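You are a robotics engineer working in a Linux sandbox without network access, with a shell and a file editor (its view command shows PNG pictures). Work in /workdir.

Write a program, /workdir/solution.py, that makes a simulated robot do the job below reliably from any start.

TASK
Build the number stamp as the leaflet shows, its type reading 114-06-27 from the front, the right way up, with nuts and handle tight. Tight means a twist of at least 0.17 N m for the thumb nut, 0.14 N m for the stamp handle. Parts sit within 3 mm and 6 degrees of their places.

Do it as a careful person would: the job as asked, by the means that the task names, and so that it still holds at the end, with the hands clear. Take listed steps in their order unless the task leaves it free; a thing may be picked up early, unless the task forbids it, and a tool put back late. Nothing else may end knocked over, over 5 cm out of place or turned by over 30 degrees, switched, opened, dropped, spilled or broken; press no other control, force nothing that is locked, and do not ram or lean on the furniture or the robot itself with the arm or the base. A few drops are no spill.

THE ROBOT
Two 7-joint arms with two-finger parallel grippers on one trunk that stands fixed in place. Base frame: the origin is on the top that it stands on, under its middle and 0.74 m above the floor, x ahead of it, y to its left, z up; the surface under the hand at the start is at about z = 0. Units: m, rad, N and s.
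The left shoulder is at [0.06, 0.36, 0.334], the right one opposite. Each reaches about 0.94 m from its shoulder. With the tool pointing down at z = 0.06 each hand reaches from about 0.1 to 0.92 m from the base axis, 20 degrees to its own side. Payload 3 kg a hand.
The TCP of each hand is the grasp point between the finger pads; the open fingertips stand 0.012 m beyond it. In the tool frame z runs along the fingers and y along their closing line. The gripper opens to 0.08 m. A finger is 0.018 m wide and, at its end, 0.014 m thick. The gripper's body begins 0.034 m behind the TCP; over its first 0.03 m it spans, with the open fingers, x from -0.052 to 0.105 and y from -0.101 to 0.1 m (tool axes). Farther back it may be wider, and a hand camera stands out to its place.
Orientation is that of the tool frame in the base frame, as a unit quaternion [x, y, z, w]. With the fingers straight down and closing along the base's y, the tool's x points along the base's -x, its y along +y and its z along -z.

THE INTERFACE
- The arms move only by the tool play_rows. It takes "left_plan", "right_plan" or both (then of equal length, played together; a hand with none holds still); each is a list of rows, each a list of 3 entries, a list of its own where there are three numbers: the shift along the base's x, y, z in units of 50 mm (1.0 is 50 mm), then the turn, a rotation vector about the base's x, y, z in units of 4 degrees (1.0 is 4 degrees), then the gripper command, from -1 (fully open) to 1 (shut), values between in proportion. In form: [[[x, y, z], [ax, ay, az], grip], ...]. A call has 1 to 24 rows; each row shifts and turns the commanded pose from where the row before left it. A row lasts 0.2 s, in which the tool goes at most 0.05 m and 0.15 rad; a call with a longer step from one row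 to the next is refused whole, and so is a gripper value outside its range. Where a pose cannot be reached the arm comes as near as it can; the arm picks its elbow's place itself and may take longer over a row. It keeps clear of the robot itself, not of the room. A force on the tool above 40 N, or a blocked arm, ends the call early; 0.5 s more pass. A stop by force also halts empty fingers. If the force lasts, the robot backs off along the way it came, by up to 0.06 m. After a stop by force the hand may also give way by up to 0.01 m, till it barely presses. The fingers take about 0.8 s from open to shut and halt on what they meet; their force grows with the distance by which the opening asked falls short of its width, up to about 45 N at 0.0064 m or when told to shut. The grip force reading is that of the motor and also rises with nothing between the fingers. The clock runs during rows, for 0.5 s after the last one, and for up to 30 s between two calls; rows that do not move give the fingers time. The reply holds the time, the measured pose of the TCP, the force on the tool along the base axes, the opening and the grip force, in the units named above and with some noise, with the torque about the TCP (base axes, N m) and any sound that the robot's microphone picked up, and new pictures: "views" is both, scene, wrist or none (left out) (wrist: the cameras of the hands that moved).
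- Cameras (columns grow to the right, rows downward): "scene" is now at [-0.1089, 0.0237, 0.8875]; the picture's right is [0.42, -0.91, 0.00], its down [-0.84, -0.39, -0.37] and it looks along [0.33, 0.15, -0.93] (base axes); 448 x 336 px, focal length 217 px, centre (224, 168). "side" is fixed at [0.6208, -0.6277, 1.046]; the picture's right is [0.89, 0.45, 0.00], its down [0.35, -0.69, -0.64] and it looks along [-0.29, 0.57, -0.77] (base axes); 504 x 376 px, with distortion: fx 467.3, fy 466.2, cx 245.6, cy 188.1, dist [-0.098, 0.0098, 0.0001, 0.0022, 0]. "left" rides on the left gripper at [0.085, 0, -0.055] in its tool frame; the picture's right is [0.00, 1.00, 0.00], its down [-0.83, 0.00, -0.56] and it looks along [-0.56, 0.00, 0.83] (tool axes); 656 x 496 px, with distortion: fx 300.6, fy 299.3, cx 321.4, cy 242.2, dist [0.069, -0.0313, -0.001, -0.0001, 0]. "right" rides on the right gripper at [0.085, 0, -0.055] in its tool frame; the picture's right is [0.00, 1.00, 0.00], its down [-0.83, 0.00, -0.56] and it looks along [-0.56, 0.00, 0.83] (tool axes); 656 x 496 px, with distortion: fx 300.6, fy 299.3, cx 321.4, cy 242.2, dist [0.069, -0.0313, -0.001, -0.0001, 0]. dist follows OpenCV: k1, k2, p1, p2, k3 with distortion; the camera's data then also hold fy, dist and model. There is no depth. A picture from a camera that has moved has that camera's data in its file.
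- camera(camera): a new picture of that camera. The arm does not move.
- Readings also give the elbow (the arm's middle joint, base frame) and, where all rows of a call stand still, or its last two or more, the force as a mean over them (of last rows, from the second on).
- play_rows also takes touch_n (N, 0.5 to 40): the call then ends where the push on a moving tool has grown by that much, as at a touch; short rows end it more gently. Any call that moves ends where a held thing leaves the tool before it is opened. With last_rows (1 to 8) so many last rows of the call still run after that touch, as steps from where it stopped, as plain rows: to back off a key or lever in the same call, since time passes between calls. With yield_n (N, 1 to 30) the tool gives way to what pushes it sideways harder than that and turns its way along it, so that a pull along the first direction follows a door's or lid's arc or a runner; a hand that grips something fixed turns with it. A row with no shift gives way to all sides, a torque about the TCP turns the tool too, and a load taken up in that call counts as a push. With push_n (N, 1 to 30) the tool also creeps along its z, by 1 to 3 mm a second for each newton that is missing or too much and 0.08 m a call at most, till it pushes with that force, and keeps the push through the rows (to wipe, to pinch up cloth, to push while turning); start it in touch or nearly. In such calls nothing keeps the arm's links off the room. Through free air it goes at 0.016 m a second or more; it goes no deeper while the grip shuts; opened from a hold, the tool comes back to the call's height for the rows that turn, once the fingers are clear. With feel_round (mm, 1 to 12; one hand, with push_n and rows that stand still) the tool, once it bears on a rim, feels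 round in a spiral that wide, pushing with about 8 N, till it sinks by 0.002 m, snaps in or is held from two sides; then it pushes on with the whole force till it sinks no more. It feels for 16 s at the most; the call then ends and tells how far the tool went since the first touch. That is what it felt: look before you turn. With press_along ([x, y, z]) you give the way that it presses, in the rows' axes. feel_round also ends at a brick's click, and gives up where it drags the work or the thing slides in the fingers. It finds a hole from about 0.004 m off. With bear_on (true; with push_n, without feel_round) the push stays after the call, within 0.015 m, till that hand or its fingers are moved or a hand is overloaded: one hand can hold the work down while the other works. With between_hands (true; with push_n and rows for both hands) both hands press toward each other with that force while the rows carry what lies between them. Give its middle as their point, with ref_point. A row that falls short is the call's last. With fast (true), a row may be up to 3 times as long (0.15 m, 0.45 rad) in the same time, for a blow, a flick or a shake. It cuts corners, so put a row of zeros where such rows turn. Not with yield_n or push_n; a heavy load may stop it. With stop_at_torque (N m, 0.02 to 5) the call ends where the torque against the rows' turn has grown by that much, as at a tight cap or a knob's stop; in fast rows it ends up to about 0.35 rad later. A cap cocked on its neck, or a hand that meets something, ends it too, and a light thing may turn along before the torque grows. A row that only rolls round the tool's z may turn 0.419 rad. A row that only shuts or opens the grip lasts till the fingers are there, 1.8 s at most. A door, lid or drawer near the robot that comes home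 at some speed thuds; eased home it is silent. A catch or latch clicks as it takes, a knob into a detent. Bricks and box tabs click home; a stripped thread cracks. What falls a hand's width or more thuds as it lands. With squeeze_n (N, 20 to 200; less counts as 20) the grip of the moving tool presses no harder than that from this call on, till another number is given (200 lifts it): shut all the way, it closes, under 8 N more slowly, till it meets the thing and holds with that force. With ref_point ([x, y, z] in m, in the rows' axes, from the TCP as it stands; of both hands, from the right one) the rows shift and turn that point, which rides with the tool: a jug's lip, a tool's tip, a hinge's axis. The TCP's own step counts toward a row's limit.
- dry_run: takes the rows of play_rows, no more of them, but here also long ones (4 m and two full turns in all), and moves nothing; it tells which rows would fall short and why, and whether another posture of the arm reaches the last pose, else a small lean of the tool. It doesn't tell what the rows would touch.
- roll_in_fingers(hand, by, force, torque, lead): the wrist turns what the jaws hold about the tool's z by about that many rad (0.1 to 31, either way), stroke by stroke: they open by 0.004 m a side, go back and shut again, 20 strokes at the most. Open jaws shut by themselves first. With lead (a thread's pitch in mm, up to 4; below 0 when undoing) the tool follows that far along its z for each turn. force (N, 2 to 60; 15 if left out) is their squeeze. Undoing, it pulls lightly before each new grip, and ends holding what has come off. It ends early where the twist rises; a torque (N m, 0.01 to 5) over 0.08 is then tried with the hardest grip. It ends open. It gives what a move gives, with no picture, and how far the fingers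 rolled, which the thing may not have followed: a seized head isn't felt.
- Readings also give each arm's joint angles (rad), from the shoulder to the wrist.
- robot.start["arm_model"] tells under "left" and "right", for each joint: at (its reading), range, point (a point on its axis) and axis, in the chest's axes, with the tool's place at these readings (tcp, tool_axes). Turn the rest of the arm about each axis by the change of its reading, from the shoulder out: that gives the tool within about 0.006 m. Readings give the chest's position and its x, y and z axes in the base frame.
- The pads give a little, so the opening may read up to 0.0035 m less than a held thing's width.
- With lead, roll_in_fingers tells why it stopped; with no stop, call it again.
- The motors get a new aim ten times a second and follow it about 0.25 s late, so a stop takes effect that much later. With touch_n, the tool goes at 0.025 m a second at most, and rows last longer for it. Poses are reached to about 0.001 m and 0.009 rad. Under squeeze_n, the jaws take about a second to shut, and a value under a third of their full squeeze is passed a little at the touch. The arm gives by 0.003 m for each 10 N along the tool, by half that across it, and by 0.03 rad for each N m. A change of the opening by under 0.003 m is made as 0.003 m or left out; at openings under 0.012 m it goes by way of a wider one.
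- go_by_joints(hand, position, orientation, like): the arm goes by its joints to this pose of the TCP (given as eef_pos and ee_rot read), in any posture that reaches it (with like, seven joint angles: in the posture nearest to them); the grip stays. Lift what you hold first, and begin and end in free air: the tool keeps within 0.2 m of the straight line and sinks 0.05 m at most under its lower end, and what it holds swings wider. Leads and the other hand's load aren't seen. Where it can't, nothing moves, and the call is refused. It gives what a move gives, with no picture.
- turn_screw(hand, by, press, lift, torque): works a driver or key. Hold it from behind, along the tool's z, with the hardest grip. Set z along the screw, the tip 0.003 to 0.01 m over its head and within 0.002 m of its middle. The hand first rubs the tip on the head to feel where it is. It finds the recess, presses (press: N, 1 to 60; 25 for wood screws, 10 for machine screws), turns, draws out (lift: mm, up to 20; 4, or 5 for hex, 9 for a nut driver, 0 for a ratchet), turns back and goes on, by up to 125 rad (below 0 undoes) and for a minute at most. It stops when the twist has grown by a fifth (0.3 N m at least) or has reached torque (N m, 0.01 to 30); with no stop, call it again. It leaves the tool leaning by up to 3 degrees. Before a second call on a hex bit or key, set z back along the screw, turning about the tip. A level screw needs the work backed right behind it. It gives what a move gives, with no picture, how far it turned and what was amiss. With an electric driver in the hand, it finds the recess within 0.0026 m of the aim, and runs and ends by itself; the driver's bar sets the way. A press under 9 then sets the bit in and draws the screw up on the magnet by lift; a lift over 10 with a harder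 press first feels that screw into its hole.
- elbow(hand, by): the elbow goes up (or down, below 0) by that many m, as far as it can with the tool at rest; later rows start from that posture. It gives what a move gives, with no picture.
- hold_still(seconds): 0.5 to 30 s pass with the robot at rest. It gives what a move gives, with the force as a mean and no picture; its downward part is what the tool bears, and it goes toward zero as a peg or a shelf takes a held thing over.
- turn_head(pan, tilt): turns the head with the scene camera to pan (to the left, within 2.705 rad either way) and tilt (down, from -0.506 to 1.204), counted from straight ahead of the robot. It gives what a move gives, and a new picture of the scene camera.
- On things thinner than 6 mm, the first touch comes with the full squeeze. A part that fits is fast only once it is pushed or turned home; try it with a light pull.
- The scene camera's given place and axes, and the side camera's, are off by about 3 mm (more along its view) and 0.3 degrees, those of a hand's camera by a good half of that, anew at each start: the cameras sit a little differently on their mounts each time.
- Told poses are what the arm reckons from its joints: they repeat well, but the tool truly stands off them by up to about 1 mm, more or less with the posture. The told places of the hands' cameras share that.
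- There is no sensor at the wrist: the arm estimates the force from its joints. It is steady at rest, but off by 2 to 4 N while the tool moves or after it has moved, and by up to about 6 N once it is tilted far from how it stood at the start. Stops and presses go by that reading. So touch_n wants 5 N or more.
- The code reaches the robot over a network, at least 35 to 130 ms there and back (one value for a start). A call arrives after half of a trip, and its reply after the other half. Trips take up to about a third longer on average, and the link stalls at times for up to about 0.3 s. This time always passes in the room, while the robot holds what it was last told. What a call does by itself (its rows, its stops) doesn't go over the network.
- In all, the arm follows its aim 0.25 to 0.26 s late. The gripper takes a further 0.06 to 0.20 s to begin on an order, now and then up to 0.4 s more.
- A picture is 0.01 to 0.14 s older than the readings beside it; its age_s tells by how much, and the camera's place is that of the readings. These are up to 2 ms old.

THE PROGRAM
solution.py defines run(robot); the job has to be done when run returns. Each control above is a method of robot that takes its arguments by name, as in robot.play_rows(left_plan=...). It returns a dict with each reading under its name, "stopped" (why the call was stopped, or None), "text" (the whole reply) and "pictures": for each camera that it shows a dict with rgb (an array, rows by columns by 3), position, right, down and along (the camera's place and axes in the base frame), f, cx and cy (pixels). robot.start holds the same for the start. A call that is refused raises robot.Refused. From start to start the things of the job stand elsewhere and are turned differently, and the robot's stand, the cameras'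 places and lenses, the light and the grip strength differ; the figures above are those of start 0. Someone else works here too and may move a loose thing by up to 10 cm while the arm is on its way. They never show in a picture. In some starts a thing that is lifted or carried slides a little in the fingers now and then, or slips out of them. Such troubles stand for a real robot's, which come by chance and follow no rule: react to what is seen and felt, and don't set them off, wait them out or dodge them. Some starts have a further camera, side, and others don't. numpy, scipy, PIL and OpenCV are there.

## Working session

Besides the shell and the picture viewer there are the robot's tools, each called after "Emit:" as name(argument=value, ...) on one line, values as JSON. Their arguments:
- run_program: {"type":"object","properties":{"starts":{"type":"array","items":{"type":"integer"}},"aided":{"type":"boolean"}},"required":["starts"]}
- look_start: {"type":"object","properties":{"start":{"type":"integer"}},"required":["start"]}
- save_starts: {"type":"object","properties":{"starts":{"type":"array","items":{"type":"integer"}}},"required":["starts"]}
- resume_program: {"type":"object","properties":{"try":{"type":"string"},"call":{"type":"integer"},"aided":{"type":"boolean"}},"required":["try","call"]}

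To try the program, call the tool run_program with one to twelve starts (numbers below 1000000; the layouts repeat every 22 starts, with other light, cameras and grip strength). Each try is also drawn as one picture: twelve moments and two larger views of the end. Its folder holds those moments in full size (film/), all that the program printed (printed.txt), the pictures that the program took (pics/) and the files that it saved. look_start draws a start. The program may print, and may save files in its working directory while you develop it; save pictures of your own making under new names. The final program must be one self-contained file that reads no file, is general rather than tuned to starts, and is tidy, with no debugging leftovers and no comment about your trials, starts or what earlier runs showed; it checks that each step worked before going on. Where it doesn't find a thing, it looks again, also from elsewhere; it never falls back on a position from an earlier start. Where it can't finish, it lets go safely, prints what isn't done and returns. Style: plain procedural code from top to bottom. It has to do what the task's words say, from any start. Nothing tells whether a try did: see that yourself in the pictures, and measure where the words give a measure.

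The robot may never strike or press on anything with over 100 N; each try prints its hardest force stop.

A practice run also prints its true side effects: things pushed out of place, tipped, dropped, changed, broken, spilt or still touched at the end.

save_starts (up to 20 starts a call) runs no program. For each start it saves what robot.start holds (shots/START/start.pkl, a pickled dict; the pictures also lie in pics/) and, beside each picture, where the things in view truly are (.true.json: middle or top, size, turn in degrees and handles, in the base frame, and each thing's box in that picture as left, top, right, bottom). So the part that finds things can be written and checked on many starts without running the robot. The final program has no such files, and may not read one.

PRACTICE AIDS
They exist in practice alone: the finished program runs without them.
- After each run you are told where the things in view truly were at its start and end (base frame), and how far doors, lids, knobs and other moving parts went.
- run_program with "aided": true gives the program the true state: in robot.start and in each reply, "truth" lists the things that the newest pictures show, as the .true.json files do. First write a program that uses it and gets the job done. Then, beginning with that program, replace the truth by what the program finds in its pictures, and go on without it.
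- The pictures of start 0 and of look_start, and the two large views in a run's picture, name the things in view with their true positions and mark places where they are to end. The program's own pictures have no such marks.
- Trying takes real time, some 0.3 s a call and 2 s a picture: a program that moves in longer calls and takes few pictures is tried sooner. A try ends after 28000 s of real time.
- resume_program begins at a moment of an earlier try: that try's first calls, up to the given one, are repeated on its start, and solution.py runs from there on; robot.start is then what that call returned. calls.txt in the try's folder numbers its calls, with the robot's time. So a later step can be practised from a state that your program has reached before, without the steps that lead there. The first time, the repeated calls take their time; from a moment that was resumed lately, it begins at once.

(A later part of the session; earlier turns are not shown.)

```bash
cd /workdir/dev && cat p3_vision.py p4_parts.py
```

```text
# ---------------------------------------------------------------- pictures

CAMERA = np.array([[0, -0.8264, -0.5631, 85], [1, 0, 0, 0], [0, -0.5631, 0.8264, -55], [0, 0, 0, 1]])


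def make_view(hand, picture, tool, gap, arms):
    """A picture with its camera's pose and a mask of the pixels that the robot itself leaves free."""
    axes = np.array([picture["right"], picture["down"], picture["along"]]).T
    tool = tool.copy()
    tool[:3, :3] = Rotation.from_matrix(axes @ CAMERA[:3, :3].T).as_matrix()
    view = {"hand": hand, "tool": tool, "gap": gap, "eye": tool @ state["mount"][hand] @ CAMERA,
            "image": cv2.GaussianBlur(np.asarray(picture["rgb"], np.float32), (0, 0), 0.6),
            "focal": np.array([picture["f"], picture.get("fy", picture["f"])]),
            "centre": np.array([picture["cx"], picture["cy"]]), "dist": picture.get("dist", np.zeros(5)),
            "held": {name: tool @ in_hand for name, in_hand in filter(None, [state["held"].get(hand)])}}
    free = np.zeros(view["image"].shape[:2], np.uint8)
    free[4:-4, 4:-4] = 1
    outlines = []
    for s in (1, -1):
        pad = corners(boxes((-8, 9, s * (gap / 2 + 0.3), s * (gap / 2 + 14.5), -7, 9)))[0]
        neck = corners(boxes((-10, 10, s * (gap / 2 + 8), s * (gap / 2 + 16), -6.5, -5)))[0]
        root = corners(boxes((-13, 13, s * (gap / 2 + 8), s * (gap / 2 + 28), -45, -25)))[0]
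        outlines += [carry(tool, pad), carry(tool, np.vstack([neck, root]))]
    round_about = np.array([d for d in itertools.product((-1, 0, 1), repeat=3) if any(d)], float)
    round_about /= norm(round_about, axis=1, keepdims=True)
    own = arm_balls(hand, arms[hand])[np.r_[LINK <= 3, True, True]]
    for *centre, radius in np.vstack([MAST, own, arm_balls(OTHER[hand], arms[OTHER[hand]])]):
        if carry(inv(view["eye"]), centre)[2] > radius + 20:
            outlines.append(centre + radius * round_about)
    for outline in outlines:
        cv2.fillConvexPoly(free, cv2.convexHull(np.round(project(view, outline)).astype(np.int32)), 0)
    view["free"] = cv2.erode(free, np.ones((3, 3), np.uint8))
    return view


def look(hand):
    picture = state["robot"].camera(camera=hand)["pictures"][hand]
    return make_view(hand, picture, tool_pose(hand), opening(hand), {h: joints(h) for h in OTHER})


def project(view, points):
    seen = carry(inv(view["eye"]), points)
    x, y = np.moveaxis(seen[..., :2] / np.maximum(seen[..., 2:], 1), -1, 0)
    k1, k2, p1, p2 = view["dist"][:4]
    r = np.minimum(x * x + y * y, 2.4)
    bend = 1 + k1 * r + k2 * r * r
    u, v = x * bend + p2 * (r + 2 * x * x) + 2 * p1 * x * y, y * bend + p1 * (r + 2 * y * y) + 2 * p2 * x * y
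    pixels = np.stack([u, v], -1) * view["focal"] + view["centre"]
    return np.where(seen[..., 2:] > 15, np.clip(pixels, -9000, 9000), -9000)


def sample(image, pixels, way=cv2.INTER_LINEAR):
    grid = pixels.reshape(len(pixels), -1, 2).astype(np.float32)
    return cv2.remap(image, grid[..., 0], grid[..., 1], way).reshape(pixels.shape[:-1] + image.shape[2:])


def is_free(view, pixels):
    return sample(view["free"], pixels, cv2.INTER_NEAREST) > 0 if pixels.size else np.zeros(pixels.shape[:-1], bool)


def entries(starts, ends, solids, inset=0.0):
    """For each box, the share of the way from each start to its end at which the box is met; above 1 where it isn't."""
    half = norm(solids[:, :3, :3], axis=1)[:, None]
    axes = solids[:, :3, :3] / half
    start, way = (starts - solids[:, None, :3, 3]) @ axes, (ends - starts) @ axes + 1e-9
    near, far = (inset - half - start) / way, (half - inset - start) / way
    enter = np.maximum(np.minimum(near, far).max(2), 0)
    return np.where(enter < np.maximum(near, far).min(2), enter, np.inf)


def covered(points, eye, solids):
    """Whether a box stands between each point and the eye."""
    return (entries(points, eye, solids, 0.2) < 1).any(0)


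def line(start, end, spacing=3.0):
    """Points along an edge, each with the edge's direction."""
    start, way = np.array(start, float), np.subtract(end, start)
    count = max(2, int(norm(way) / spacing))
    return np.c_[start + np.outer((np.arange(count) + 1) / (count + 1), way), np.tile(way / norm(way), (count, 1))]


def rectangle(x0, x1, y0, y1, z, spacing=3.0):
    ends = [(x0, y0, z), (x1, y0, z), (x1, y1, z), (x0, y1, z)]
    return np.vstack([line(ends[k - 1], ends[k], spacing) for k in range(4)])


def ring(x, z, radius, count):
    a = np.arange(count) * 2 * np.pi / count
    return np.c_[x + radius * np.cos(a), radius * np.sin(a), z + 0 * a, -np.sin(a), np.cos(a), 0 * a]


def edge_profiles(view, T, edges, reach):
    """For each edge point: its pixel, its normal, the colour steps across it and how it moves with the pose."""
    def pixels_at(pose, shift=0.0):
        return project(view, carry(pose, edges[:, :3] + shift * edges[:, 3:]))
    pixels = pixels_at(T)
    along = pixels_at(T, 0.1) - pixels
    along /= norm(along, axis=1, keepdims=True) + 1e-9
    normal = along[:, ::-1] * [-1, 1]
    across = np.arange(-reach - 1, reach + 1.01, 0.5)
    grid = (pixels[:, None, None] + across[:, None, None] * normal[:, None, None]
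            + np.array([-1.5, 0, 1.5])[:, None] * along[:, None, None])
    colours = 16 * np.sqrt(np.maximum(sample(view["image"], grid, cv2.INTER_CUBIC).mean(2), 0) + 10)
    steps = norm(colours[:, 2:] - colours[:, :-2], axis=2)
    steps *= is_free(view, grid[:, 1:-1, 1])
    motion = np.stack([((pixels_at(T @ nudge(1e-3 * unit)) - pixels) * normal).sum(1) * 1e3 for unit in np.eye(6)], 1)
    return steps, motion


def gather(views, T, edges_of, reach):
    found = [edge_profiles(view, T, edges, reach) for view in views for edges in [edges_of(view, T)] if len(edges)]
    return [np.concatenate(part) for part in zip(*found)] if found else (np.zeros((0, int(4 * reach) + 3)), np.zeros((0, 6)))


def search(views, T, edges_of, play):
    """The pose within the play (rows of steps in the part's axes) whose edges meet most colour steps."""
    _, motion = gather(views, T, edges_of, 1)
    if len(motion) < 8:
        return T
    widths = np.percentile(np.abs(motion @ play.T), 90, axis=0)
    reach = int(min(widths.sum() + 3, 70))
    steps, motion = gather(views, T, edges_of, reach)
    steps = steps / (steps + 6)
    steps = cv2.GaussianBlur(steps, (0, 1), 1.2) - cv2.GaussianBlur(steps, (0, 1), 6)
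    pick = np.linspace(0, len(steps) - 1, min(len(steps), 500)).astype(int)
    grain = max(1.5, (np.prod(2 * widths + 1) / 12000) ** (1 / len(play)))
    shares = np.array(list(itertools.product(*[np.linspace(-1, 1, 2 * int(np.ceil(w / grain)) + 1) for w in widths])))
    index = np.clip(np.rint(2 * (shares @ play @ motion[pick].T + reach) + 1), 0, steps.shape[1] - 1).astype(int)
    score = steps[pick, index].sum(1) * (1 - 0.08 * (shares ** 2).mean(1))
    return T @ nudge(shares[score.argmax()] @ play)


def refine(views, T, edges_of, play):
    """Draws the edges onto the nearest colour steps. Gives the pose and the share of edge points that found one."""
    moved, met = np.zeros(len(play)), 0.0
    for reach in (4, 3, 2, 2):
        steps, motion = gather(views, T, edges_of, reach)
        if len(steps) < 8:
            return T, 0.0
        across = np.arange(-reach, reach + 0.01, 0.5)
        peaks = np.where((steps[:, 1:-1] >= steps[:, :-2]) & (steps[:, 1:-1] > steps[:, 2:]), steps[:, 1:-1], 0)
        best = (peaks * np.exp(-(across / reach) ** 2)).argmax(1)
        before, top, after = (steps[np.arange(len(steps)), best + k] for k in range(3))
        offset = across[best] + 0.25 * (before - after) / np.minimum(before - 2 * top + after, -1e-6)
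        strength = np.where(peaks.max(1) > 2.5, np.minimum(top / 10, 1), 0)
        offset = np.clip(offset, -reach, reach)
        J, step = motion @ play.T, np.zeros(len(play))
        for _ in range(8):
            weight = strength / (1 + ((offset - J @ step) / (0.3 * reach)) ** 2)
            step = np.linalg.solve(J.T @ (weight[:, None] * J) + 2 * np.eye(len(play)), J.T @ (weight * offset) - 2 * moved)
        T, moved = T @ nudge(step @ play), moved + step
        met = np.mean(np.minimum(2 * strength, 1) * (np.abs(offset - J @ step) < 0.9))
    return T, met


# ---------------------------------------------------------------- the parts

STUD, PITCH = 100.0, 18.0
LONG, SCREWED = ("frame", "cover"), ("nut", "handle")
FINGER_EDGES = [((9.1, 1.5, 8.75), (9.3, 8.0, 8.7)), ((8.66, 9.35, 7.0), (8.72, 9.33, -7.5)),
                ((-7.45, 1.5, -6.45), (-7.68, 7.0, -6.48)), ((7.86, 7.94, -6.22), (-6.14, 7.92, -6.23)),
                ((8.61, 14.38, 6.5), (8.68, 14.42, -5.5)), ((-9.4, 9.87, -9.6), (-10.11, 15.45, -19.28)),
                ((8.98, 17.26, -8.75), (9.73, 21.93, -16.93))]
BULB = [(8.6, 16), (11.9, 20), (14.3, 24.5), (14.75, 29), (14.4, 33), (12.5, 35.5), (10.6, 36)]


def turned(x, profile, count):
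    """Rings (x, radius, z, normal) of the round surface that a smooth profile of (radius, z) sweeps."""
    curve = CubicSpline(np.arange(len(profile)), profile)
    along = np.linspace(0, len(profile) - 1, count)
    return np.c_[np.full(count, x), curve(along), curve(along, 1)[:, ::-1] * [1, -1]]


def silhouette(rings, eye):
    """The points, with directions, where the sight from an eye grazes a round surface."""
    x, radius, z, outward, upward = rings.T
    bearing, far = np.arctan2(eye[1], eye[0] - x), np.hypot(eye[1], eye[0] - x)
    cosine = (radius - upward * (eye[2] - z) / np.maximum(outward, 1e-6)) / np.maximum(far, 1e-6)
    found = []
    for s in (1, -1):
        a = bearing + s * np.arccos(np.clip(cosine, -1, 1))
        points = np.c_[x + radius * np.cos(a), radius * np.sin(a), z]
        ways = np.cross(eye - points, np.c_[outward * np.cos(a), outward * np.sin(a), upward])
        found.append(np.c_[points, ways / norm(ways, axis=1, keepdims=True)][np.abs(cosine) < 1])
    return np.vstack(found)


def drums(*steps):
    """Boxes that together fill round bodies, each given as x, radius, z0, z1."""
    return np.concatenate([place(x) @ spin(2, np.arange(6) * np.pi / 6) @ boxes((-0.966 * r, 0.966 * r, -0.26 * r, 0.26 * r, z0, z1))
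                           for x, r, z0, z1 in steps])


def outline(spans, edges, skin=(), **paint):
    """A part's boxes, its sharp edges, its round surfaces, and the boxes that show, by colour and all together."""
    paint = {colour: boxes(*spans) if solids is None else solids for colour, solids in paint.items()}
    return {"solids": boxes(*spans), "edges": np.vstack(edges), "skin": np.vstack([np.zeros((0, 5)), *skin]), "paint": paint,
            "screens": np.concatenate(list(paint.values()))}


def jig_shape():
    spans = [(-129.5, 129.5, -34, 34, 0, 13.8), (-118.5, 118.5, 16.9, 20.2, 0, 23.7), (-152, 152, -11.5, 11.5, 0, 4)]
    edges = [rectangle(-129.3, 129.3, -33.9, 33.9, 13.8, 4), rectangle(-129.5, 129.5, -34, 34, 0, 6)]
    for s in (1, -1):
        spans += [(s * 10.6, s * 118.5, -20.2, -16.9, 0, 23.7), (s * 115, s * 118.5, -20.2, 20.2, 0, 23.7),
                  (s * 88, s * 115, -16.9, 16.9, 0, 16.8), (s * 137, s * 147, -5, 5, 0, 7)]
        edges += [line((s * 88.1, -16.9, 16.8), (s * 88.1, 16.9, 16.8)), line((s * 152, -11.5, 3), (s * 152, 11.5, 3))]
        edges += [line((s * 130, y, 3), (s * 152, y, 3)) for y in (-11.5, 11.5)]
        for x, y in ((118.5, 20.2), (115, 16.9)):
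            edges += [line((0, y, 23.6), (s * x, y, 23.6), 4), line((s * 10.6, -y, 23.6), (s * x, -y, 23.6), 4),
                      line((s * x, -y, 23.6), (s * x, y, 23.6), 2)]
    return outline(spans, edges, slate=None)


def frame_shape():
    spans = [(-114, 114, -16, 16, 0, 14.8), (-9, 9, -30, -16, 0, 6)]
    edges = [rectangle(-114, 114, -16, 16, 14.7), rectangle(-114, 114, -16, 16, 0, 5), rectangle(-9, 9, -30, -15, 5.8, 2),
             rectangle(-9, 9, -30, -16, 0, 2)]
    edges += [rectangle(k * PITCH - x, k * PITCH + x, -y, y, z) for k in range(-4, 5) for x, y, z in ((7.5, 10.5, 14.7), (7.4, 7.2, 0))]
    skin, yellow, grey = [], spans[:1], []
    for x in (-STUD, STUD):
        spans += [(x - 7.3, x + 7.3, -7.3, 7.3, 0, 33.2), (x - 3, x + 3, -3, 3, 0, 46)]
        yellow.append((x - 5.3, x + 5.3, -5.3, 5.3, 1, 33.2))
        grey.append((x - 2.2, x + 2.2, -2.2, 2.2, 1, 45))
        edges += [ring(x, 33.2, 7.2, 16), ring(x, 46, 2.1, 8)]
        skin += [turned(x, [(7.3, 17), (7.3, 32)], 7), turned(x, [(3, 35), (3, 44)], 6)]
    return outline(spans, edges, skin, yellow=boxes(*yellow), red=boxes(spans[1]), grey=boxes(*grey))


def type_shape():
    edges = [rectangle(-6.1, 6.1, -8.75, 8.75, 36, 1.2), rectangle(-7, 7, -10, 10, 4.9, 1.5), rectangle(-5, 5, -6, 6, 0, 2)]
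    edges += [line((x, y, 5), (x, y, 35), 2.5) for x in (-6.9, 6.9) for y in (-9.9, 9.9)]
    return outline([(-7, 7, -10, 10, 0, 36)], edges, beech=boxes((-7, 7, -10, 10, 4.9, 36)), red=boxes((-5, 5, -6, 6, 0, 5)),
                   grey=boxes((-6, 6, -8.7, 8.7, 35, 36.1), (-6, 6, -10.1, -9, 19, 35)))


def cover_shape():
    edges = [rectangle(-114, 114, -15, 15, 5.5), rectangle(-114, 114, -15, 15, 0.5, 6), ring(0, 8.4, 6.4, 32),
             ring(-STUD, 5.5, 3.5, 16), ring(STUD, 5.5, 3.5, 16)]
    return outline([(-114, 114, -15, 15, 0, 5.5), (-6.5, 6.5, -6.5, 6.5, 0, 8.4), (-3, 3, -3, 3, 0, 15)], edges,
                   clear=boxes((-114, 114, -15, 15, 0.5, 5.5)))


def nut_shape():
    edges = [ring(0, 15, 10.6, 48), ring(0, 15, 3, 24), ring(0, 4.3, 11, 32), ring(0, 0, 8, 32), ring(0, 0, 3, 24)]
    return outline([(-11.5, 11.5, -11.5, 11.5, 4, 15), (-8, 8, -8, 8, 0, 4)], edges,
                   [turned(0, [(11.4, 5), (11.4, 14)], 6), turned(0, [(8, 1), (8, 3)], 2)], grey=drums((0, 10.8, 4.3, 15), (0, 8, 0, 4.3)))


def handle_shape():
    return outline([(-9, 9, -9, 9, 0, 18), (-15, 15, -15, 15, 18, 36)], [ring(0, 0, 9, 32)],
                   [turned(0, BULB, 60), turned(0, [(9, 1), (9, 9)], 6)],
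                   red=drums((0, 8.5, 0, 20), (0, 11.5, 20, 35), (0, 14, 24.5, 33)))


def leaflet_shape():
    board = place(y=-96.5) @ spin(0, -0.47) @ boxes((-210, 210, 0, 5, 0, 297))
    part = outline([(-210, 210, -96, 97, 0, 3), (-210, 210, -20, 97, 0, 150)], [line((-210, -96.5, 2), (210, -96.5, 2), 6)]
                   + [line((x, -96.5, 2), (x, 38, 265), 6) for x in (-210, 210)], grey=board)
    return {**part, "solids": np.concatenate([part["solids"], board])}


SHAPES = {
    "jig": jig_shape(), "frame": frame_shape(), "type": type_shape(), "cover": cover_shape(), "nut": nut_shape(),
    "handle": handle_shape(), "leaflet": leaflet_shape(),
    "rack": outline([(-90, 90, -80, 80, 0, 16)], [rectangle(-90, 90, -80, 80, 16, 5), rectangle(-90, 90, -80, 80, 0, 8)], oak=None),
    "rest": outline([(-66, -54, -23, 23, 0, 12), (54, 66, -23, 23, 0, 12), (-54, 54, -5, 5, 0, 4)],
                    [rectangle(-66, -54, -23, 23, 12), rectangle(54, 66, -23, 23, 12), rectangle(-54, 54, -5, 5, 4)], oak=None),
}


def kind(name):
    return name.split()[0]


def shape(name):
    return SHAPES[kind(name)]


def edges_facing(name, eye):
    """The edges that a part shows to an eye, which is given in the part's axes."""
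    edges = np.vstack([shape(name)["edges"], silhouette(shape(name)["skin"], eye)])
    if name == "handle" and norm(eye[:2]) < 0.3 * abs(eye[2] - 29):
        edges = np.vstack([edges, ring(0, 29, 14.75, 48)])
    return edges[~covered(edges[:, :3], eye, shape(name)["screens"])]


def edges_in_sight(name):
    """Gives the function that lists which of a part's edges a view shows when the part has a pose."""
    def edges_of(view, T):
        edges = edges_facing(name, carry(inv(T), view["eye"][:3, 3]))
        edges = edges[is_free(view, project(view, carry(T, edges[:, :3])))]
        others = [P @ shape(other)["screens"] for other, P in {**state["places"], **view["held"]}.items()
                  if other != name and other != "cover" and norm(P[:3, 3] - T[:3, 3]) < 330]
        return edges[~covered(carry(T, edges[:, :3]), view["eye"][:3, 3], np.concatenate([boxes()] + others))]
    return edges_of


def play_about(T, pivot, sizes):
    """Steps of these sizes along and about a pivot pose's axes, written in the axes of the part at T."""
    local = inv(T) @ pivot
    shifts = np.c_[local[:3, :3].T, np.zeros((3, 3))]
    turns = np.c_[np.cross(local[:3, 3], local[:3, :3].T), local[:3, :3].T]
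    return (np.vstack([shifts, turns]) * np.array(sizes)[:, None])[np.nonzero(sizes)]


def fit(name, views, T, wide, fine, pivot=None):
    """Fits a part to views: a search over the wide play, then a refinement within the fine one."""
    edges_of = edges_in_sight(name)
    if pivot is None:
        pivot = place(*T[:3, 3], yaw_of(T))
    if any(wide):
        T = search(views, T, edges_of, play_about(T, pivot, wide))
    return refine(views, T, edges_of, play_about(T, pivot, fine))


def finger_edges(view, _):
    half = [0, view["gap"] / 2, 0]
    return np.vstack([line(np.add(a, half) * [1, s, 1], np.add(b, half) * [1, s, 1], 1.2)
                      for s in (1, -1) for a, b in FINGER_EDGES])


def camera_mount(views):
    """How the camera sits on its mount, found from where its own fingers show, and how well they fit."""
    bare = [{**view, "eye": CAMERA, "free": np.ones_like(view["free"])} for view in views]
    T = search(bare, np.eye(4), finger_edges, np.diag([4.5, 4.5, 5.5, 0, 0, 0])[:3])
    T, met = refine(bare, T, finger_edges, np.diag([2, 2, 2, 0.003, 0.003, 0.003]))
    return inv(T), met
```

```bash
cd /workdir/dev && cat p5_find.py p5b_hunt.py; cat t.sh tr.sh chk.py
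```

```text
# ---------------------------------------------------------------- finding things

BENCH = (-110.0, 720.0, -820.0, 820.0)
LOOKS = {  # height of the face that shows; its colour and spread; its patch; the plain patch round it; the play
    "leaflet": (8, (0.45, 0.25, 0.14), (0.3, 0.08, 0.08), (-205, 205, -94, -70), (-225, 225, -120, -70), (12, 12, 0, 0, 0, 0.05)),
    "jig": (14, (-0.4, 0.25, 0.26), (0.4, 0.1, 0.1), (-128, 128, -33, 33), (-140, 140, -45, 45), (7, 7, 0, 0, 0, 0.05)),
    "rack": (16, (0.0, 0.48, -0.07), (0.5, 0.13, 0.15), (-88, 88, -78, 78), (-102, 102, -92, 92), (8, 8, 0, 0, 0, 0.07)),
    "frame": (12, (0.05, 0.44, -0.6), (0.9, 0.25, 0.3), (-113, 113, -15, 15), (-124, 124, -26, 26), (8, 7, 0, 0, 0, 0.05)),
    "rest": (8, (0.2, 0.4, -0.03), (0.4, 0.13, 0.13), (-66, 66, -23, 23), (-78, 78, -33, 33), (8, 6, 0, 0, 0, 0.07)),
    "handle": (30, (-0.2, 1.05, 0.16), (0.7, 0.35, 0.2), (-10, 10, -10, 10), (-22, 22, -22, 22), (8, 8, 0, 0, 0, 0)),
    "cover": (8, (0.14, 0.07, 0.14), (0.25, 0.07, 0.05), (-112, 112, -13, 13), (-124, 124, -27, 27), (12, 7, 0, 0, 0, 0.06)),
    "nut": (15, (0.4, 0.24, 0.2), (0.45, 0.08, 0.08), (-9, 9, -9, 9), (-17, 17, -17, 17), (5, 5, 0, 0, 0, 0)),
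    "type": (41, (0.55, 0.28, 0.14), (0.35, 0.1, 0.09), (-5, 5, -8, 8), (-11, 11, -14, 14), (3, 3, 0, 0, 0, 0.2)),
}
LIES_ON = {"cover": ("jig", "rest", "nut", "frame", "rack"), "rest": ("cover",), "jig": ("frame", "cover"), "frame": ("jig",),
           "type": ("jig", "frame", "rack")}
POCKETS = [place(x, y, 5) for y in (-56, 0, 56) for x in (-69, -23, 23, 69)]
STROKES = {  # the middle lines of the signs on the labels
    "-": [(-3.2, 0), (3.2, 0)],
    "0": [(0, 6.7), (2.3, 5.5), (3, 1.4), (2.3, -2.7), (0, -3.8), (-2.3, -2.7), (-3, 1.4), (-2.3, 5.5), (0, 6.7)],
    "1": [(-3, 4.5), (0.3, 6.7), (0.3, -3.7), (-3.2, -3.7), (3.4, -3.7)],
    "2": [(-3, 4.5), (-1.6, 6.4), (1.2, 6.5), (2.9, 4.8), (2.4, 2.5), (-2.2, -1.7), (-3.2, -3.7), (3.3, -3.7)],
    "3": [(-3, 4.8), (-1.5, 6.5), (1.3, 6.5), (2.8, 4.8), (2, 2.5), (-0.5, 1.6), (2.4, 0.6), (3.1, -1.7), (1.5, -3.7),
          (-1.5, -3.7), (-3.2, -1.9)],
    "4": [(2, -3.9), (2, 6.6), (1.2, 6.6), (-3.7, -1.3), (3.8, -1.3)],
    "5": [(2.8, 6.5), (-2.4, 6.5), (-2.7, 1.9), (0.5, 2.7), (2.8, 1.3), (3.1, -1.4), (1.3, -3.7), (-1.5, -3.7), (-3.1, -2.2)],
    "6": [(2.8, 5.2), (1, 6.7), (-1.6, 6), (-3, 2.5), (-2.7, -2), (0, -3.8), (2.6, -2.6), (3, 0.3), (1, 2.5), (-2.8, 1)],
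    "7": [(-3.3, 6.5), (3.2, 6.5), (0.3, 1.5), (-1, -3.8)],
    "8": [(0, 1.7), (2.3, 2.8), (2.7, 5.2), (0, 6.8), (-2.7, 5.2), (-2.3, 2.8), (2.6, 0.4), (3, -2.2), (0, -3.9), (-3, -2.2),
          (-2.6, 0.4), (0, 1.7)],
    "9": [(-2.8, -2.4), (-1, -3.9), (1.6, -3.2), (3, 0.3), (2.7, 4.8), (0, 6.6), (-2.6, 5.4), (-3, 2.5), (-1, 0.3), (2.8, 1.8)],
}


def tints(view):
    """Each pixel's brightness, redness and blueness, counted from the green of the bench."""
    if "tints" not in view:
        image = view["image"]
        red, green, blue = np.moveaxis(image, 2, 0)
        bench = image[(green > 1.12 * red) & (green > 1.1 * blue) & (view["free"] > 0)]
        bench = np.median(bench, axis=0) if len(bench) > 2000 else np.array([92, 120, 94])
        red, green, blue = np.moveaxis(np.log((image + 8) / (bench + 8)), 2, 0)
        view["tints"] = np.stack([(red + green + blue) / 3, red - green, blue - green], 2).astype(np.float32)
    return view["tints"]


def likeness(views, points, name):
    """How much each point has a part's colour, as a mean over the views that see it."""
    colour, spread = LOOKS[kind(name)][1:3]
    total, count = np.zeros(points.shape[:-1]), np.zeros(points.shape[:-1])
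    for view in views:
        pixels = project(view, points)
        seen = is_free(view, pixels)
        total += seen * np.exp(-0.5 * (((sample(tints(view), pixels) - colour) / spread) ** 2).sum(-1))
        count += seen
    return total / np.maximum(count, 1)


def open_ground(name, corner, cell, size):
    """A map of the cells that belong neither to the robot nor to a thing that the part can't lie on."""
    ground = np.ones(size, np.uint8)
    for ball in [MAST[0], *foot_balls("left"), *foot_balls("right")]:
        cv2.circle(ground, np.int32((ball[:2] - corner)[::-1] / cell), int((ball[3] + 10) / cell), 0, -1)
    for other, P in state["places"].items():
        if other != name and kind(other) not in LIES_ON.get(kind(name), ()):
            solids = boxes((-230, 230, -96, 300, 0, 1)) if other == "leaflet" else shape(other)["solids"]
            for outline_points in corners(P @ solids):
                cv2.fillConvexPoly(ground, cv2.convexHull(np.int32(np.rint((outline_points[:, 1::-1] - corner[::-1]) / cell))), 0)
    return cv2.erode(ground, np.ones((3, 3), np.uint8))


def patches(name, views, region, count, height=None):
    """The level poses within a region at which a part's colour fills its outline best, with their scores."""
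    z, _, _, inner, outer, _ = LOOKS[kind(name)]
    cell = 3.0 if inner[1] > 50 else 1.5
    x, y = np.meshgrid(np.arange(*region[:2], cell), np.arange(*region[2:], cell), indexing="ij")
    alike = likeness(views, np.stack([x, y, 0 * x + (height or z)], 2), name).astype(np.float32)
    alike *= open_ground(name, np.array(region[::2]), cell, x.shape)
    half = int(np.hypot(outer[0], outer[2]) / cell) + 1
    u, v = np.mgrid[-half:half + 1, -half:half + 1] * cell
    yaws = {"nut": [0], "handle": [0], "type": np.radians(np.arange(-180, 0, 15))}.get(kind(name), np.radians(np.arange(-180, 0, 4)))
    scores = []
    for yaw in yaws:
        a, b = u * np.cos(yaw) + v * np.sin(yaw), v * np.cos(yaw) - u * np.sin(yaw)
        within, about = ((a >= x0) & (a <= x1) & (b >= y0) & (b <= y1) for x0, x1, y0, y1 in (inner, outer))
        if name == "rest":
            within &= (np.abs(a) > 54) | (np.abs(b) < 5)
        kernel = within / within.sum() - (about & ~within) / (about & ~within).sum()
        scores.append(cv2.filter2D(alike, -1, kernel, borderType=cv2.BORDER_CONSTANT))
    best, turn = np.max(scores, axis=0), np.argmax(scores, axis=0)
    found = []
    while len(found) < count and best.max() > 0.1:
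        i = np.unravel_index(best.argmax(), best.shape)
        found.append((float(best[i]), place(x[i], y[i], 0, yaws[turn[i]])))
        best[np.hypot(x - x[i], y - y[i]) < max(15, inner[1] / 4)] = -1
    return found


def bench_region(views):
    """The limits in x and y of the green top that the robot stands on."""
    xs, ys = np.arange(*BENCH[:2], 10), np.arange(*BENCH[2:], 10)
    x, y = np.meshgrid(xs, ys, indexing="ij")
    green = np.zeros(x.shape, bool)
    for view in views:
        pixels = project(view, np.stack([x, y, 0 * x], 2))
        green |= is_free(view, pixels) & (np.abs(sample(tints(view), pixels)[..., 1:]).max(2) < 0.1)
    rows, columns = xs[green.mean(1) > 0.2], ys[green.mean(0) > 0.3]
    return (rows[0], rows[-1], columns[0], columns[-1]) if len(rows) and len(columns) else BENCH


def region_about(point, reach):
    x0, x1, y0, y1 = state["bench"]
    x, y = np.clip(point[:2], (x0, y0), (x1, y1))
    return max(x - reach, x0), min(x + reach, x1), max(y - reach, y0), min(y + reach, y1)


def tab_in_front(views, T):
    """The frame's pose, turned end for end if its red tab shows at the back."""
    tab = likeness(views, carry(T, [[(x, s * y, 5) for x in (-5, 0, 5) for y in (20, 23, 26)] for s in (1, -1)]), "handle")
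    return T @ spin(2, np.pi * (tab[0].sum() > tab[1].sum()))


def settle(name, views, T):
    """Fits a part from a rough level pose, trying the ways in which it may lie."""
    wide = np.array(LOOKS[kind(name)][5])
    if name == "cover":
        T, _ = fit(name, views, raised(T, 4), wide, (3, 3, 6, 0, 0.05, 0.02))
        tries = [(place(*T[:2, 3], z, yaw_of(T)) @ spin(0, roll)) for z, roll in
                 ((0, 0), (12, 0), (7, 0.3), (7, -0.3), (10, 0.6), (10, -0.6))]
        fits = [fit(name, views, P, (6, 4, 0, 0, 0.06, 0.015), (3, 3, 3, 0.1, 0.03, 0.02)) for P in tries]
        T, met = max(fits, key=lambda found: found[1] - 0.08 * abs(found[0][2, 1]))
        level = place(*T[:2, 3], 12 * (T[2, 3] > 7), yaw_of(T))
        flat, flat_met = fit(name, views, level, (3, 2, 0, 0, 0, 0.01), (2, 2, 0, 0, 0, 0.01))
        return (flat, flat_met) if flat_met > met - 0.12 else (T, met)
    return fit(name, views, tab_in_front(views, T) if name == "frame" else T, wide, wide / 2)


def find(name, views, region):
    """The best fitting pose of a part within a region, or None."""
    spots = patches(name, views, region, {"nut": 12, "handle": 4, "rest": 6}.get(kind(name), 3))
    fits = [(*settle(name, views, T), score) for score, T in spots]
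    T, met, score = max(fits, key=lambda found: found[1] + found[2], default=(None, 0, 0))
    trace("find", name, [(f[0][:3, 3].round(), round(f[1], 2), round(f[2], 2)) for f in fits])
    return T if met > 0.45 else None


def ink(picture):
    """A picture's lightness and its redness, in which yellow and wood have no share."""
    return np.stack([picture[..., 1], picture @ np.float32([1, -2, 1])], 2)


def sign_picture(sign, blur):
    """How a sign shows on its label, at four pixels to the mm. Digits have a red bar under them."""
    picture = np.ones((69, 45, 3), np.float32)
    cv2.polylines(picture, [np.int32(np.rint(np.array(STROKES[sign]) * [4, -4] + [22, 34]))], False, (0.2, 0.2, 0.2), 8)
    if sign != "-":
        picture[58:65, 2:43] = 0.8, 0.35, 0.35
    return ink(cv2.GaussianBlur(picture, (0, 0), blur)[2:-2, 2:-2])


def read_label(views, T, play=1.25):
    """The sign on the type at a pose, how well it matches, and the pose in which it stands the right way up."""
    x, y = np.meshgrid(np.arange(-5 - play, 5.1 + play, 0.25), np.arange(8 + play, -8.1 - play, -0.25))
    points = carry(T, np.stack([x, y, 0 * x + 36], 2))
    scores = {(sign, turn): [] for sign in STROKES for turn in (0, 2)}
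    seen = [(cv2.contourArea(np.float32(pixels[[0, 0, -1, -1], [0, -1, -1, 0]])), view, pixels)
            for view in views for pixels in [project(view, points)] if is_free(view, pixels).all()]
    for area, view, pixels in sorted(seen, key=lambda sight: -sight[0])[:3]:
        label = ink(sample(view["image"], pixels, cv2.INTER_CUBIC))
        for (sign, turn), matches in scores.items():
            picture = sign_picture(sign, 1 + 60 / np.sqrt(area + 20))
            matches.append(cv2.matchTemplate(np.rot90(label, turn).copy(), picture, cv2.TM_CCOEFF_NORMED).max())
    sign, turn = max(scores, key=lambda key: sum(scores[key]))
    return sign, np.mean(scores[sign, turn] or [0]), T @ spin(2, (sign != "-") * turn * np.pi / 2)


# ---------------------------------------------------------------- finding a part that may lie in any way

COLOURS = {  # tints, their spread, the weight of a patch that has them and of one that lacks them
    "beech": ((0.1, 0.44, -0.13), (0.8, 0.1, 0.12), 1, 0.6), "oak": ((0.0, 0.5, -0.07), (0.7, 0.11, 0.13), 1, 0.6),
    "red": ((-0.4, 1.1, 0.14), (0.9, 0.33, 0.2), 3, 1), "yellow": ((0, 0.47, -0.7), (1, 0.22, 0.3), 1, 0.2),
    "grey": ((0.35, 0.26, 0.16), (0.5, 0.08, 0.08), 1.5, 0.25), "slate": ((-0.4, 0.22, 0.24), (0.35, 0.1, 0.1), 1, 0.2),
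    "clear": ((0.14, 0.07, 0.14), (0.25, 0.07, 0.05), 1, 0.1),
}
SIDES = np.array([spin(0, k * np.pi / 2) for k in range(4)] + [spin(1, np.pi / 2), spin(1, -np.pi / 2)])
BEARINGS = np.array([spin(2, 2.4 * k) @ spin(1, np.arccos(1 - (k + 0.5) / 150)) for k in range(300)])
FOOT_PLATES = np.concatenate([place(x, y) @ drums((0, 90, 0, 30)) for hand in OTHER for x, y, _, _ in foot_balls(hand)])
KNURL = np.vstack([line((x, y, 5), (x, y, 14), 2) for x, y in ring(0, 0, 11.3, 24)[:, :2]])
FACE_POINTS, EDGE_POINTS = 56, 32
ROUNDS = (  # the pictures' blur, the poses kept, the poses tried near each of those, and how far from it
    (2.5, 400, 20, 4), (2.5, 200, 20, 3), (2, 120, 30, 2), (1.5, 80, 30, 1.5), (1, 60, 30, 1), (1, 50, 30, 0.6), (1, 50, 1, 0))


def extent(name):
    """A part's middle and its half sizes."""
    points = corners(shape(name)["solids"]).reshape(-1, 3)
    return (points.max(0) + points.min(0)) / 2, np.ptp(points, axis=0) / 2


@functools.cache
def aspects(name):
    """What a part shows toward each bearing: points on its faces, on its edges and just along those; colours; area."""
    middle, half = extent(name)
    hues = np.concatenate([[k] * len(solids) for k, solids in enumerate(shape(name)["paint"].values())])
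    scatter = np.random.default_rng(0).uniform(-1, 1, (2500, 3)) * [1, 1, 0] * norm(half)
    found = []
    for bearing in BEARINGS:
        eye, aims = middle + 250 * bearing[:3, 2], middle + carry(bearing, scatter)
        shares = entries(eye[None], aims, shape(name)["screens"])
        hits = np.flatnonzero(shares.min(0) < np.inf)
        picked = np.resize(hits, FACE_POINTS)
        faces = eye + shares.min(0)[picked, None] * (aims[picked] - eye)
        edges = edges_facing(name, eye)
        if name == "nut":
            edges = np.vstack([edges, KNURL[KNURL[:, :2] @ bearing[:2, 2] > 6.5]])
        edges = edges[np.linspace(0, len(edges) - 1, EDGE_POINTS).astype(int)]
        points = np.vstack([faces, edges[:, :3], edges[:, :3] + edges[:, 3:]]) - middle
        found.append((points, hues[shares.argmin(0)[picked]], len(hits)))
    points, hues, areas = map(np.array, zip(*found))
    return points, hues, areas / areas.mean()


def aspect(name, poses, ways):
    """What a part shows, with its middle at each of these poses, toward a direction in the base's axes."""
    points, hues, areas = aspects(kind(name))
    k = ((ways[..., None, :] @ poses[:, :3, :3])[:, 0] @ BEARINGS[:, :3, 2].T).argmax(1)
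    return points[k] @ np.swapaxes(poses[:, :3, :3], 1, 2) + poses[:, None, :3, 3], hues[k], areas[k]


def alike(view, colour):
    tint, spread = COLOURS[colour][:2]
    return np.exp(-0.5 * (((tints(view) - tint) / spread) ** 2).sum(-1))


def shadow(view, solids):
    """A mask of the pixels in which these boxes show, with a margin."""
    mask = np.zeros(view["free"].shape, np.uint8)
    for points in corners(solids):
        pixels = project(view, np.linspace(points, points[:, None], 5).reshape(-1, 3))
        if pixels.max() > -9000:
            cv2.fillConvexPoly(mask, cv2.convexHull(np.int32(np.rint(pixels[pixels.max(1) > -9000]))), 1)
    return cv2.dilate(mask, np.ones((7, 7), np.uint8))


def evidence(name, view):
    """Pictures of what speaks for each of a part's colours beyond the things known, and of how the edges run."""
    known = shadow(view, FOOT_PLATES)
    for other, P in state["places"].items():
        if other == "leaflet" or kind(other) == "type":
            known = np.maximum(known, shadow(view, P @ shape(other)["solids"]))
            continue
        for colour, solids in shape(other)["paint"].items():
            known = np.maximum(known, shadow(view, P @ solids) * alike(view, colour) ** 0.25)
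    maps = []
    for colour in shape(name)["paint"]:
        match, (gain, loss) = alike(view, colour), COLOURS[colour][2:]
        maps.append(gain * match * (1 - known) - loss * (1 - match) ** 3)
    dx, dy = (cv2.Sobel(2 * np.sqrt(view["image"] + 10), -1, *order) for order in ((1, 0), (0, 1)))
    run = ((dy - 1j * dx) ** 2).sum(2)
    run /= np.abs(run) + 12
    return np.float32(np.stack([*maps, run.real, run.imag], 2) * view["free"][..., None])


def height_map(region):
    """Gives the function that tells how high the known things reach at points within a region."""
    corner = np.array(region[2::-2]) - 150
    top = np.zeros((int(region[1] - region[0]) + 300, int(region[3] - region[2]) + 300), np.uint8)
    solids = np.concatenate([boxes()] + [P @ shape(other)["solids"] for other, P in state["places"].items()])
    for points in sorted(corners(solids), key=lambda points: points[:, 2].max()):
        cv2.fillConvexPoly(top, cv2.convexHull(np.int32(np.rint(points[:, 1::-1] - corner))), min(points[:, 2].max(), 250))
    return lambda points: sample(top, points[..., 1::-1] - corner, cv2.INTER_NEAREST)


def agreement(name, views, maps, poses, top):
    """How well each pose of a part's middle agrees with the views' colours and edges, and rests on something."""
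    under = aspect(name, poses, np.array([0.0, 0, -1]))[0][:, :-EDGE_POINTS]
    total = -0.08 * (np.clip(-under[..., 2].min(1) - 0.5, 0, 20) + np.clip((under[..., 2] - top(under)).min(1) - 1.5, 0, 5))
    if name == "cover":
        total -= 0.15 * np.clip(top(under) - under[..., 2] - 3, 0, 8).mean(1) + 0.5 * np.maximum(0.85 - poses[:, 2, 2], 0)
    for view, picture in zip(views, maps):
        points, hues, areas = aspect(name, poses, view["eye"][:3, 3] - poses[:, :3, 3])
        pixels, onward = np.split(project(view, points), [-EDGE_POINTS], 1)
        bare = (points[..., 2] + 2.5 > top(points))[:, :-EDGE_POINTS, None]
        faces, edges = np.split(sample(picture, pixels, cv2.INTER_NEAREST) * bare, [FACE_POINTS], 1)
        run = ((onward - pixels[:, FACE_POINTS:]) @ [1, 1j]) ** 2
        along = (edges[..., -2] * run.real + edges[..., -1] * run.imag) / (np.abs(run) + 0.05)
        total += (np.take_along_axis(faces, hues[..., None], 2).mean((1, 2)) * areas ** 0.5 + 2 * along.mean(1)) / len(views)
    return total


def proposals(name, views, maps, top, region, chance, count=16000):
    """Poses of a part's middle, turned by chance, that put one of its colours where the views show it."""
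    spots = np.stack(np.mgrid[region[0]:region[1]:3, region[2]:region[3]:3, 3:40:7], 3)
    spots = spots.reshape(len(spots), -1, 3).astype(float)
    spots[..., 2] += top(spots)
    votes, seen = 0, 1
    for view, picture in zip(views, maps):
        pixels = project(view, spots)
        votes, seen = votes + np.sqrt(np.maximum(sample(picture, pixels)[..., :-2], 0)), seen + is_free(view, pixels)
    odds = (votes / seen[..., None]).ravel() ** 6 + 1e-12
    spot, hue = np.divmod(chance.choice(len(odds), count, p=odds / odds.sum()), votes.shape[-1])
    poses = spin(2, chance.uniform(0, 2 * np.pi, count)) @ SIDES[chance.integers(0, {"cover": 1, "frame": 4}.get(name, 6), count)]
    poses[::3] = poses[::3] @ nudge(chance.normal(0, 0.5, (len(poses[::3]), 6)))
    points, hues, _ = aspect(name, poses, np.array([0.0, 0, 1]))
    anchors = points[np.arange(count), ((hues == hue[:, None]) + chance.uniform(0, 1, hues.shape)).argmax(1)]
    poses[:, :3, 3] += spots.reshape(-1, 3)[spot] - anchors
    return poses


def hunt(name, views, region):
    """The poses within a region, in any attitude, that agree best with the views: the best first, with their scores."""
    chance, (middle, half), top = np.random.default_rng(0), extent(name), height_map(region)
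    sharp = [evidence(name, view) for view in views]
    poses = proposals(name, views, [cv2.GaussianBlur(picture, (0, 0), 2) for picture in sharp], top, region, chance)[:, None]
    for blur, keep, brood, spread in ROUNDS:
        weights = np.float32([1] * len(shape(name)["paint"]) + [blur ** 0.7] * 2)
        maps = [cv2.GaussianBlur(picture, (0, 0), blur) * weights for picture in sharp]
        scores = agreement(name, views, maps, poses.reshape(-1, 4, 4), top).reshape(len(poses), -1)
        order = np.argsort(-scores.max(1))[:5 * keep]
        poses, scores = poses[order, scores[order].argmax(1)], scores[order].max(1)
        crowd = np.tril(norm(poses[:, None, :3, 3] - poses[:, :3, 3], axis=2) < 15, -1).sum(1)
        poses, scores = poses[crowd < keep / 3][:keep], scores[crowd < keep / 3][:keep]
        steps = chance.normal(0, spread, (len(poses), brood, 6)) * np.linspace(0, 1, brood)[:, None] ** 0.5
        poses = poses[:, None] @ nudge(steps * np.r_[np.maximum(half / 30, 1), 1.5 / np.sqrt(half @ half - half ** 2)])
    found = []
    for score, P in zip(scores, poses[:, 0]):
        if all((np.abs(carry(inv(T), P[:3, 3]) - middle) > np.maximum(1.6 * half, 24)).any() for _, T in found):
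            found.append((float(score), P @ place(*-middle)))
    return found


def polish(name, views, T):
    """Refines a pose in all directions. A part that is nearly level, or nearly on the bench, is taken to be so."""
    middle, half = extent(name)
    play = np.r_[2, 2, 2, 2 / np.sqrt(half @ half - half ** 2)]
    rolls, slides = spin(0, np.linspace(-0.4, 0.4, 5)), [place(x) for x in range(-24, 25, 4)]
    for steps, wide in [(rolls, (0, 5, 5, 0.1, 0, 0)), (slides, (0,) * 6)] * 2 * (name in LONG):
        T, _ = max((fit(name, views, P @ place(z=-7), wide, play, P) for P in T @ place(z=7) @ steps), key=lambda found: found[1])
        T = tab_in_front(views, T) if name == "frame" else T
    T, _ = fit(name, views, T, (0,) * 6, play, T @ place(*middle))
    excess = (lean_of(T) + np.pi / 4) % (np.pi / 2) - np.pi / 4
    if abs(excess) < 0.25 and (kind(name) == "nut" or norm(T[2, :2] * half[:2]) < 2.2):
        axis = np.cross(T[:3, 2] + 1e-9, [0, 0, 1])
        T = T @ place(*middle) @ nudge(np.r_[0, 0, 0, excess * axis @ T[:3, :3] / norm(axis)]) @ place(*-middle)
    gap = lowest(T @ shape(name)["screens"])
    return fit(name, views, raised(T, -gap * (gap < 3)), (0,) * 6, (2, 2, 0, 0, 0, play[3:].min()), place(*carry(T, middle)))
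sh /workdir/dev/tr.sh $1 | grep -v -e '] hunt' -e '] down' -e '] err' -e 'at grasp' -e 'seated type.*True' | sed -E 's/\[(-?[0-9.]+ ){11}-?[0-9.]+\]//; s/array//g; s/TRUE None//' | cut -c1-${W:-150}
d=${1:-$(ls -dt /workdir/runs/* | head -1)}; case $d in /*) ;; *) d=/workdir/runs/$d;; esac; echo $d
grep -v -e 'STOP play_rows stopped in row.*changed by as much' -e 'travel True' -e '] refused' -e '] mount' -e '] colour' -e '] find' -e '] type' $d/trace.txt | sed -e 's/left joints allow[^/]*//; s/right joints allow[^/]*//; s/the force on the tool changed by as much as was asked.*/TOUCH/; s/  */ /g; s/\[ /[/g; s/ \]/]/g'
import ast, builtins, sys, symtable
src=open('/workdir/solution.py').read(); top=symtable.symtable(src,'s','exec')
known={s.get_name() for s in top.get_symbols() if s.is_assigned() or s.is_imported() or s.is_namespace()}|set(dir(builtins)); used=set()
def walk(t):
    for s in t.get_symbols():
        if s.is_referenced() and (s.is_global() or t is top):
            used.add(s.get_name())
            if s.get_name() not in known: print('UNDEFINED',s.get_name(),'in',t.get_name())
    for c in t.get_children(): walk(c)
walk(top)
if len(sys.argv)>1: print('unused',known-used-set(dir(builtins)))
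```

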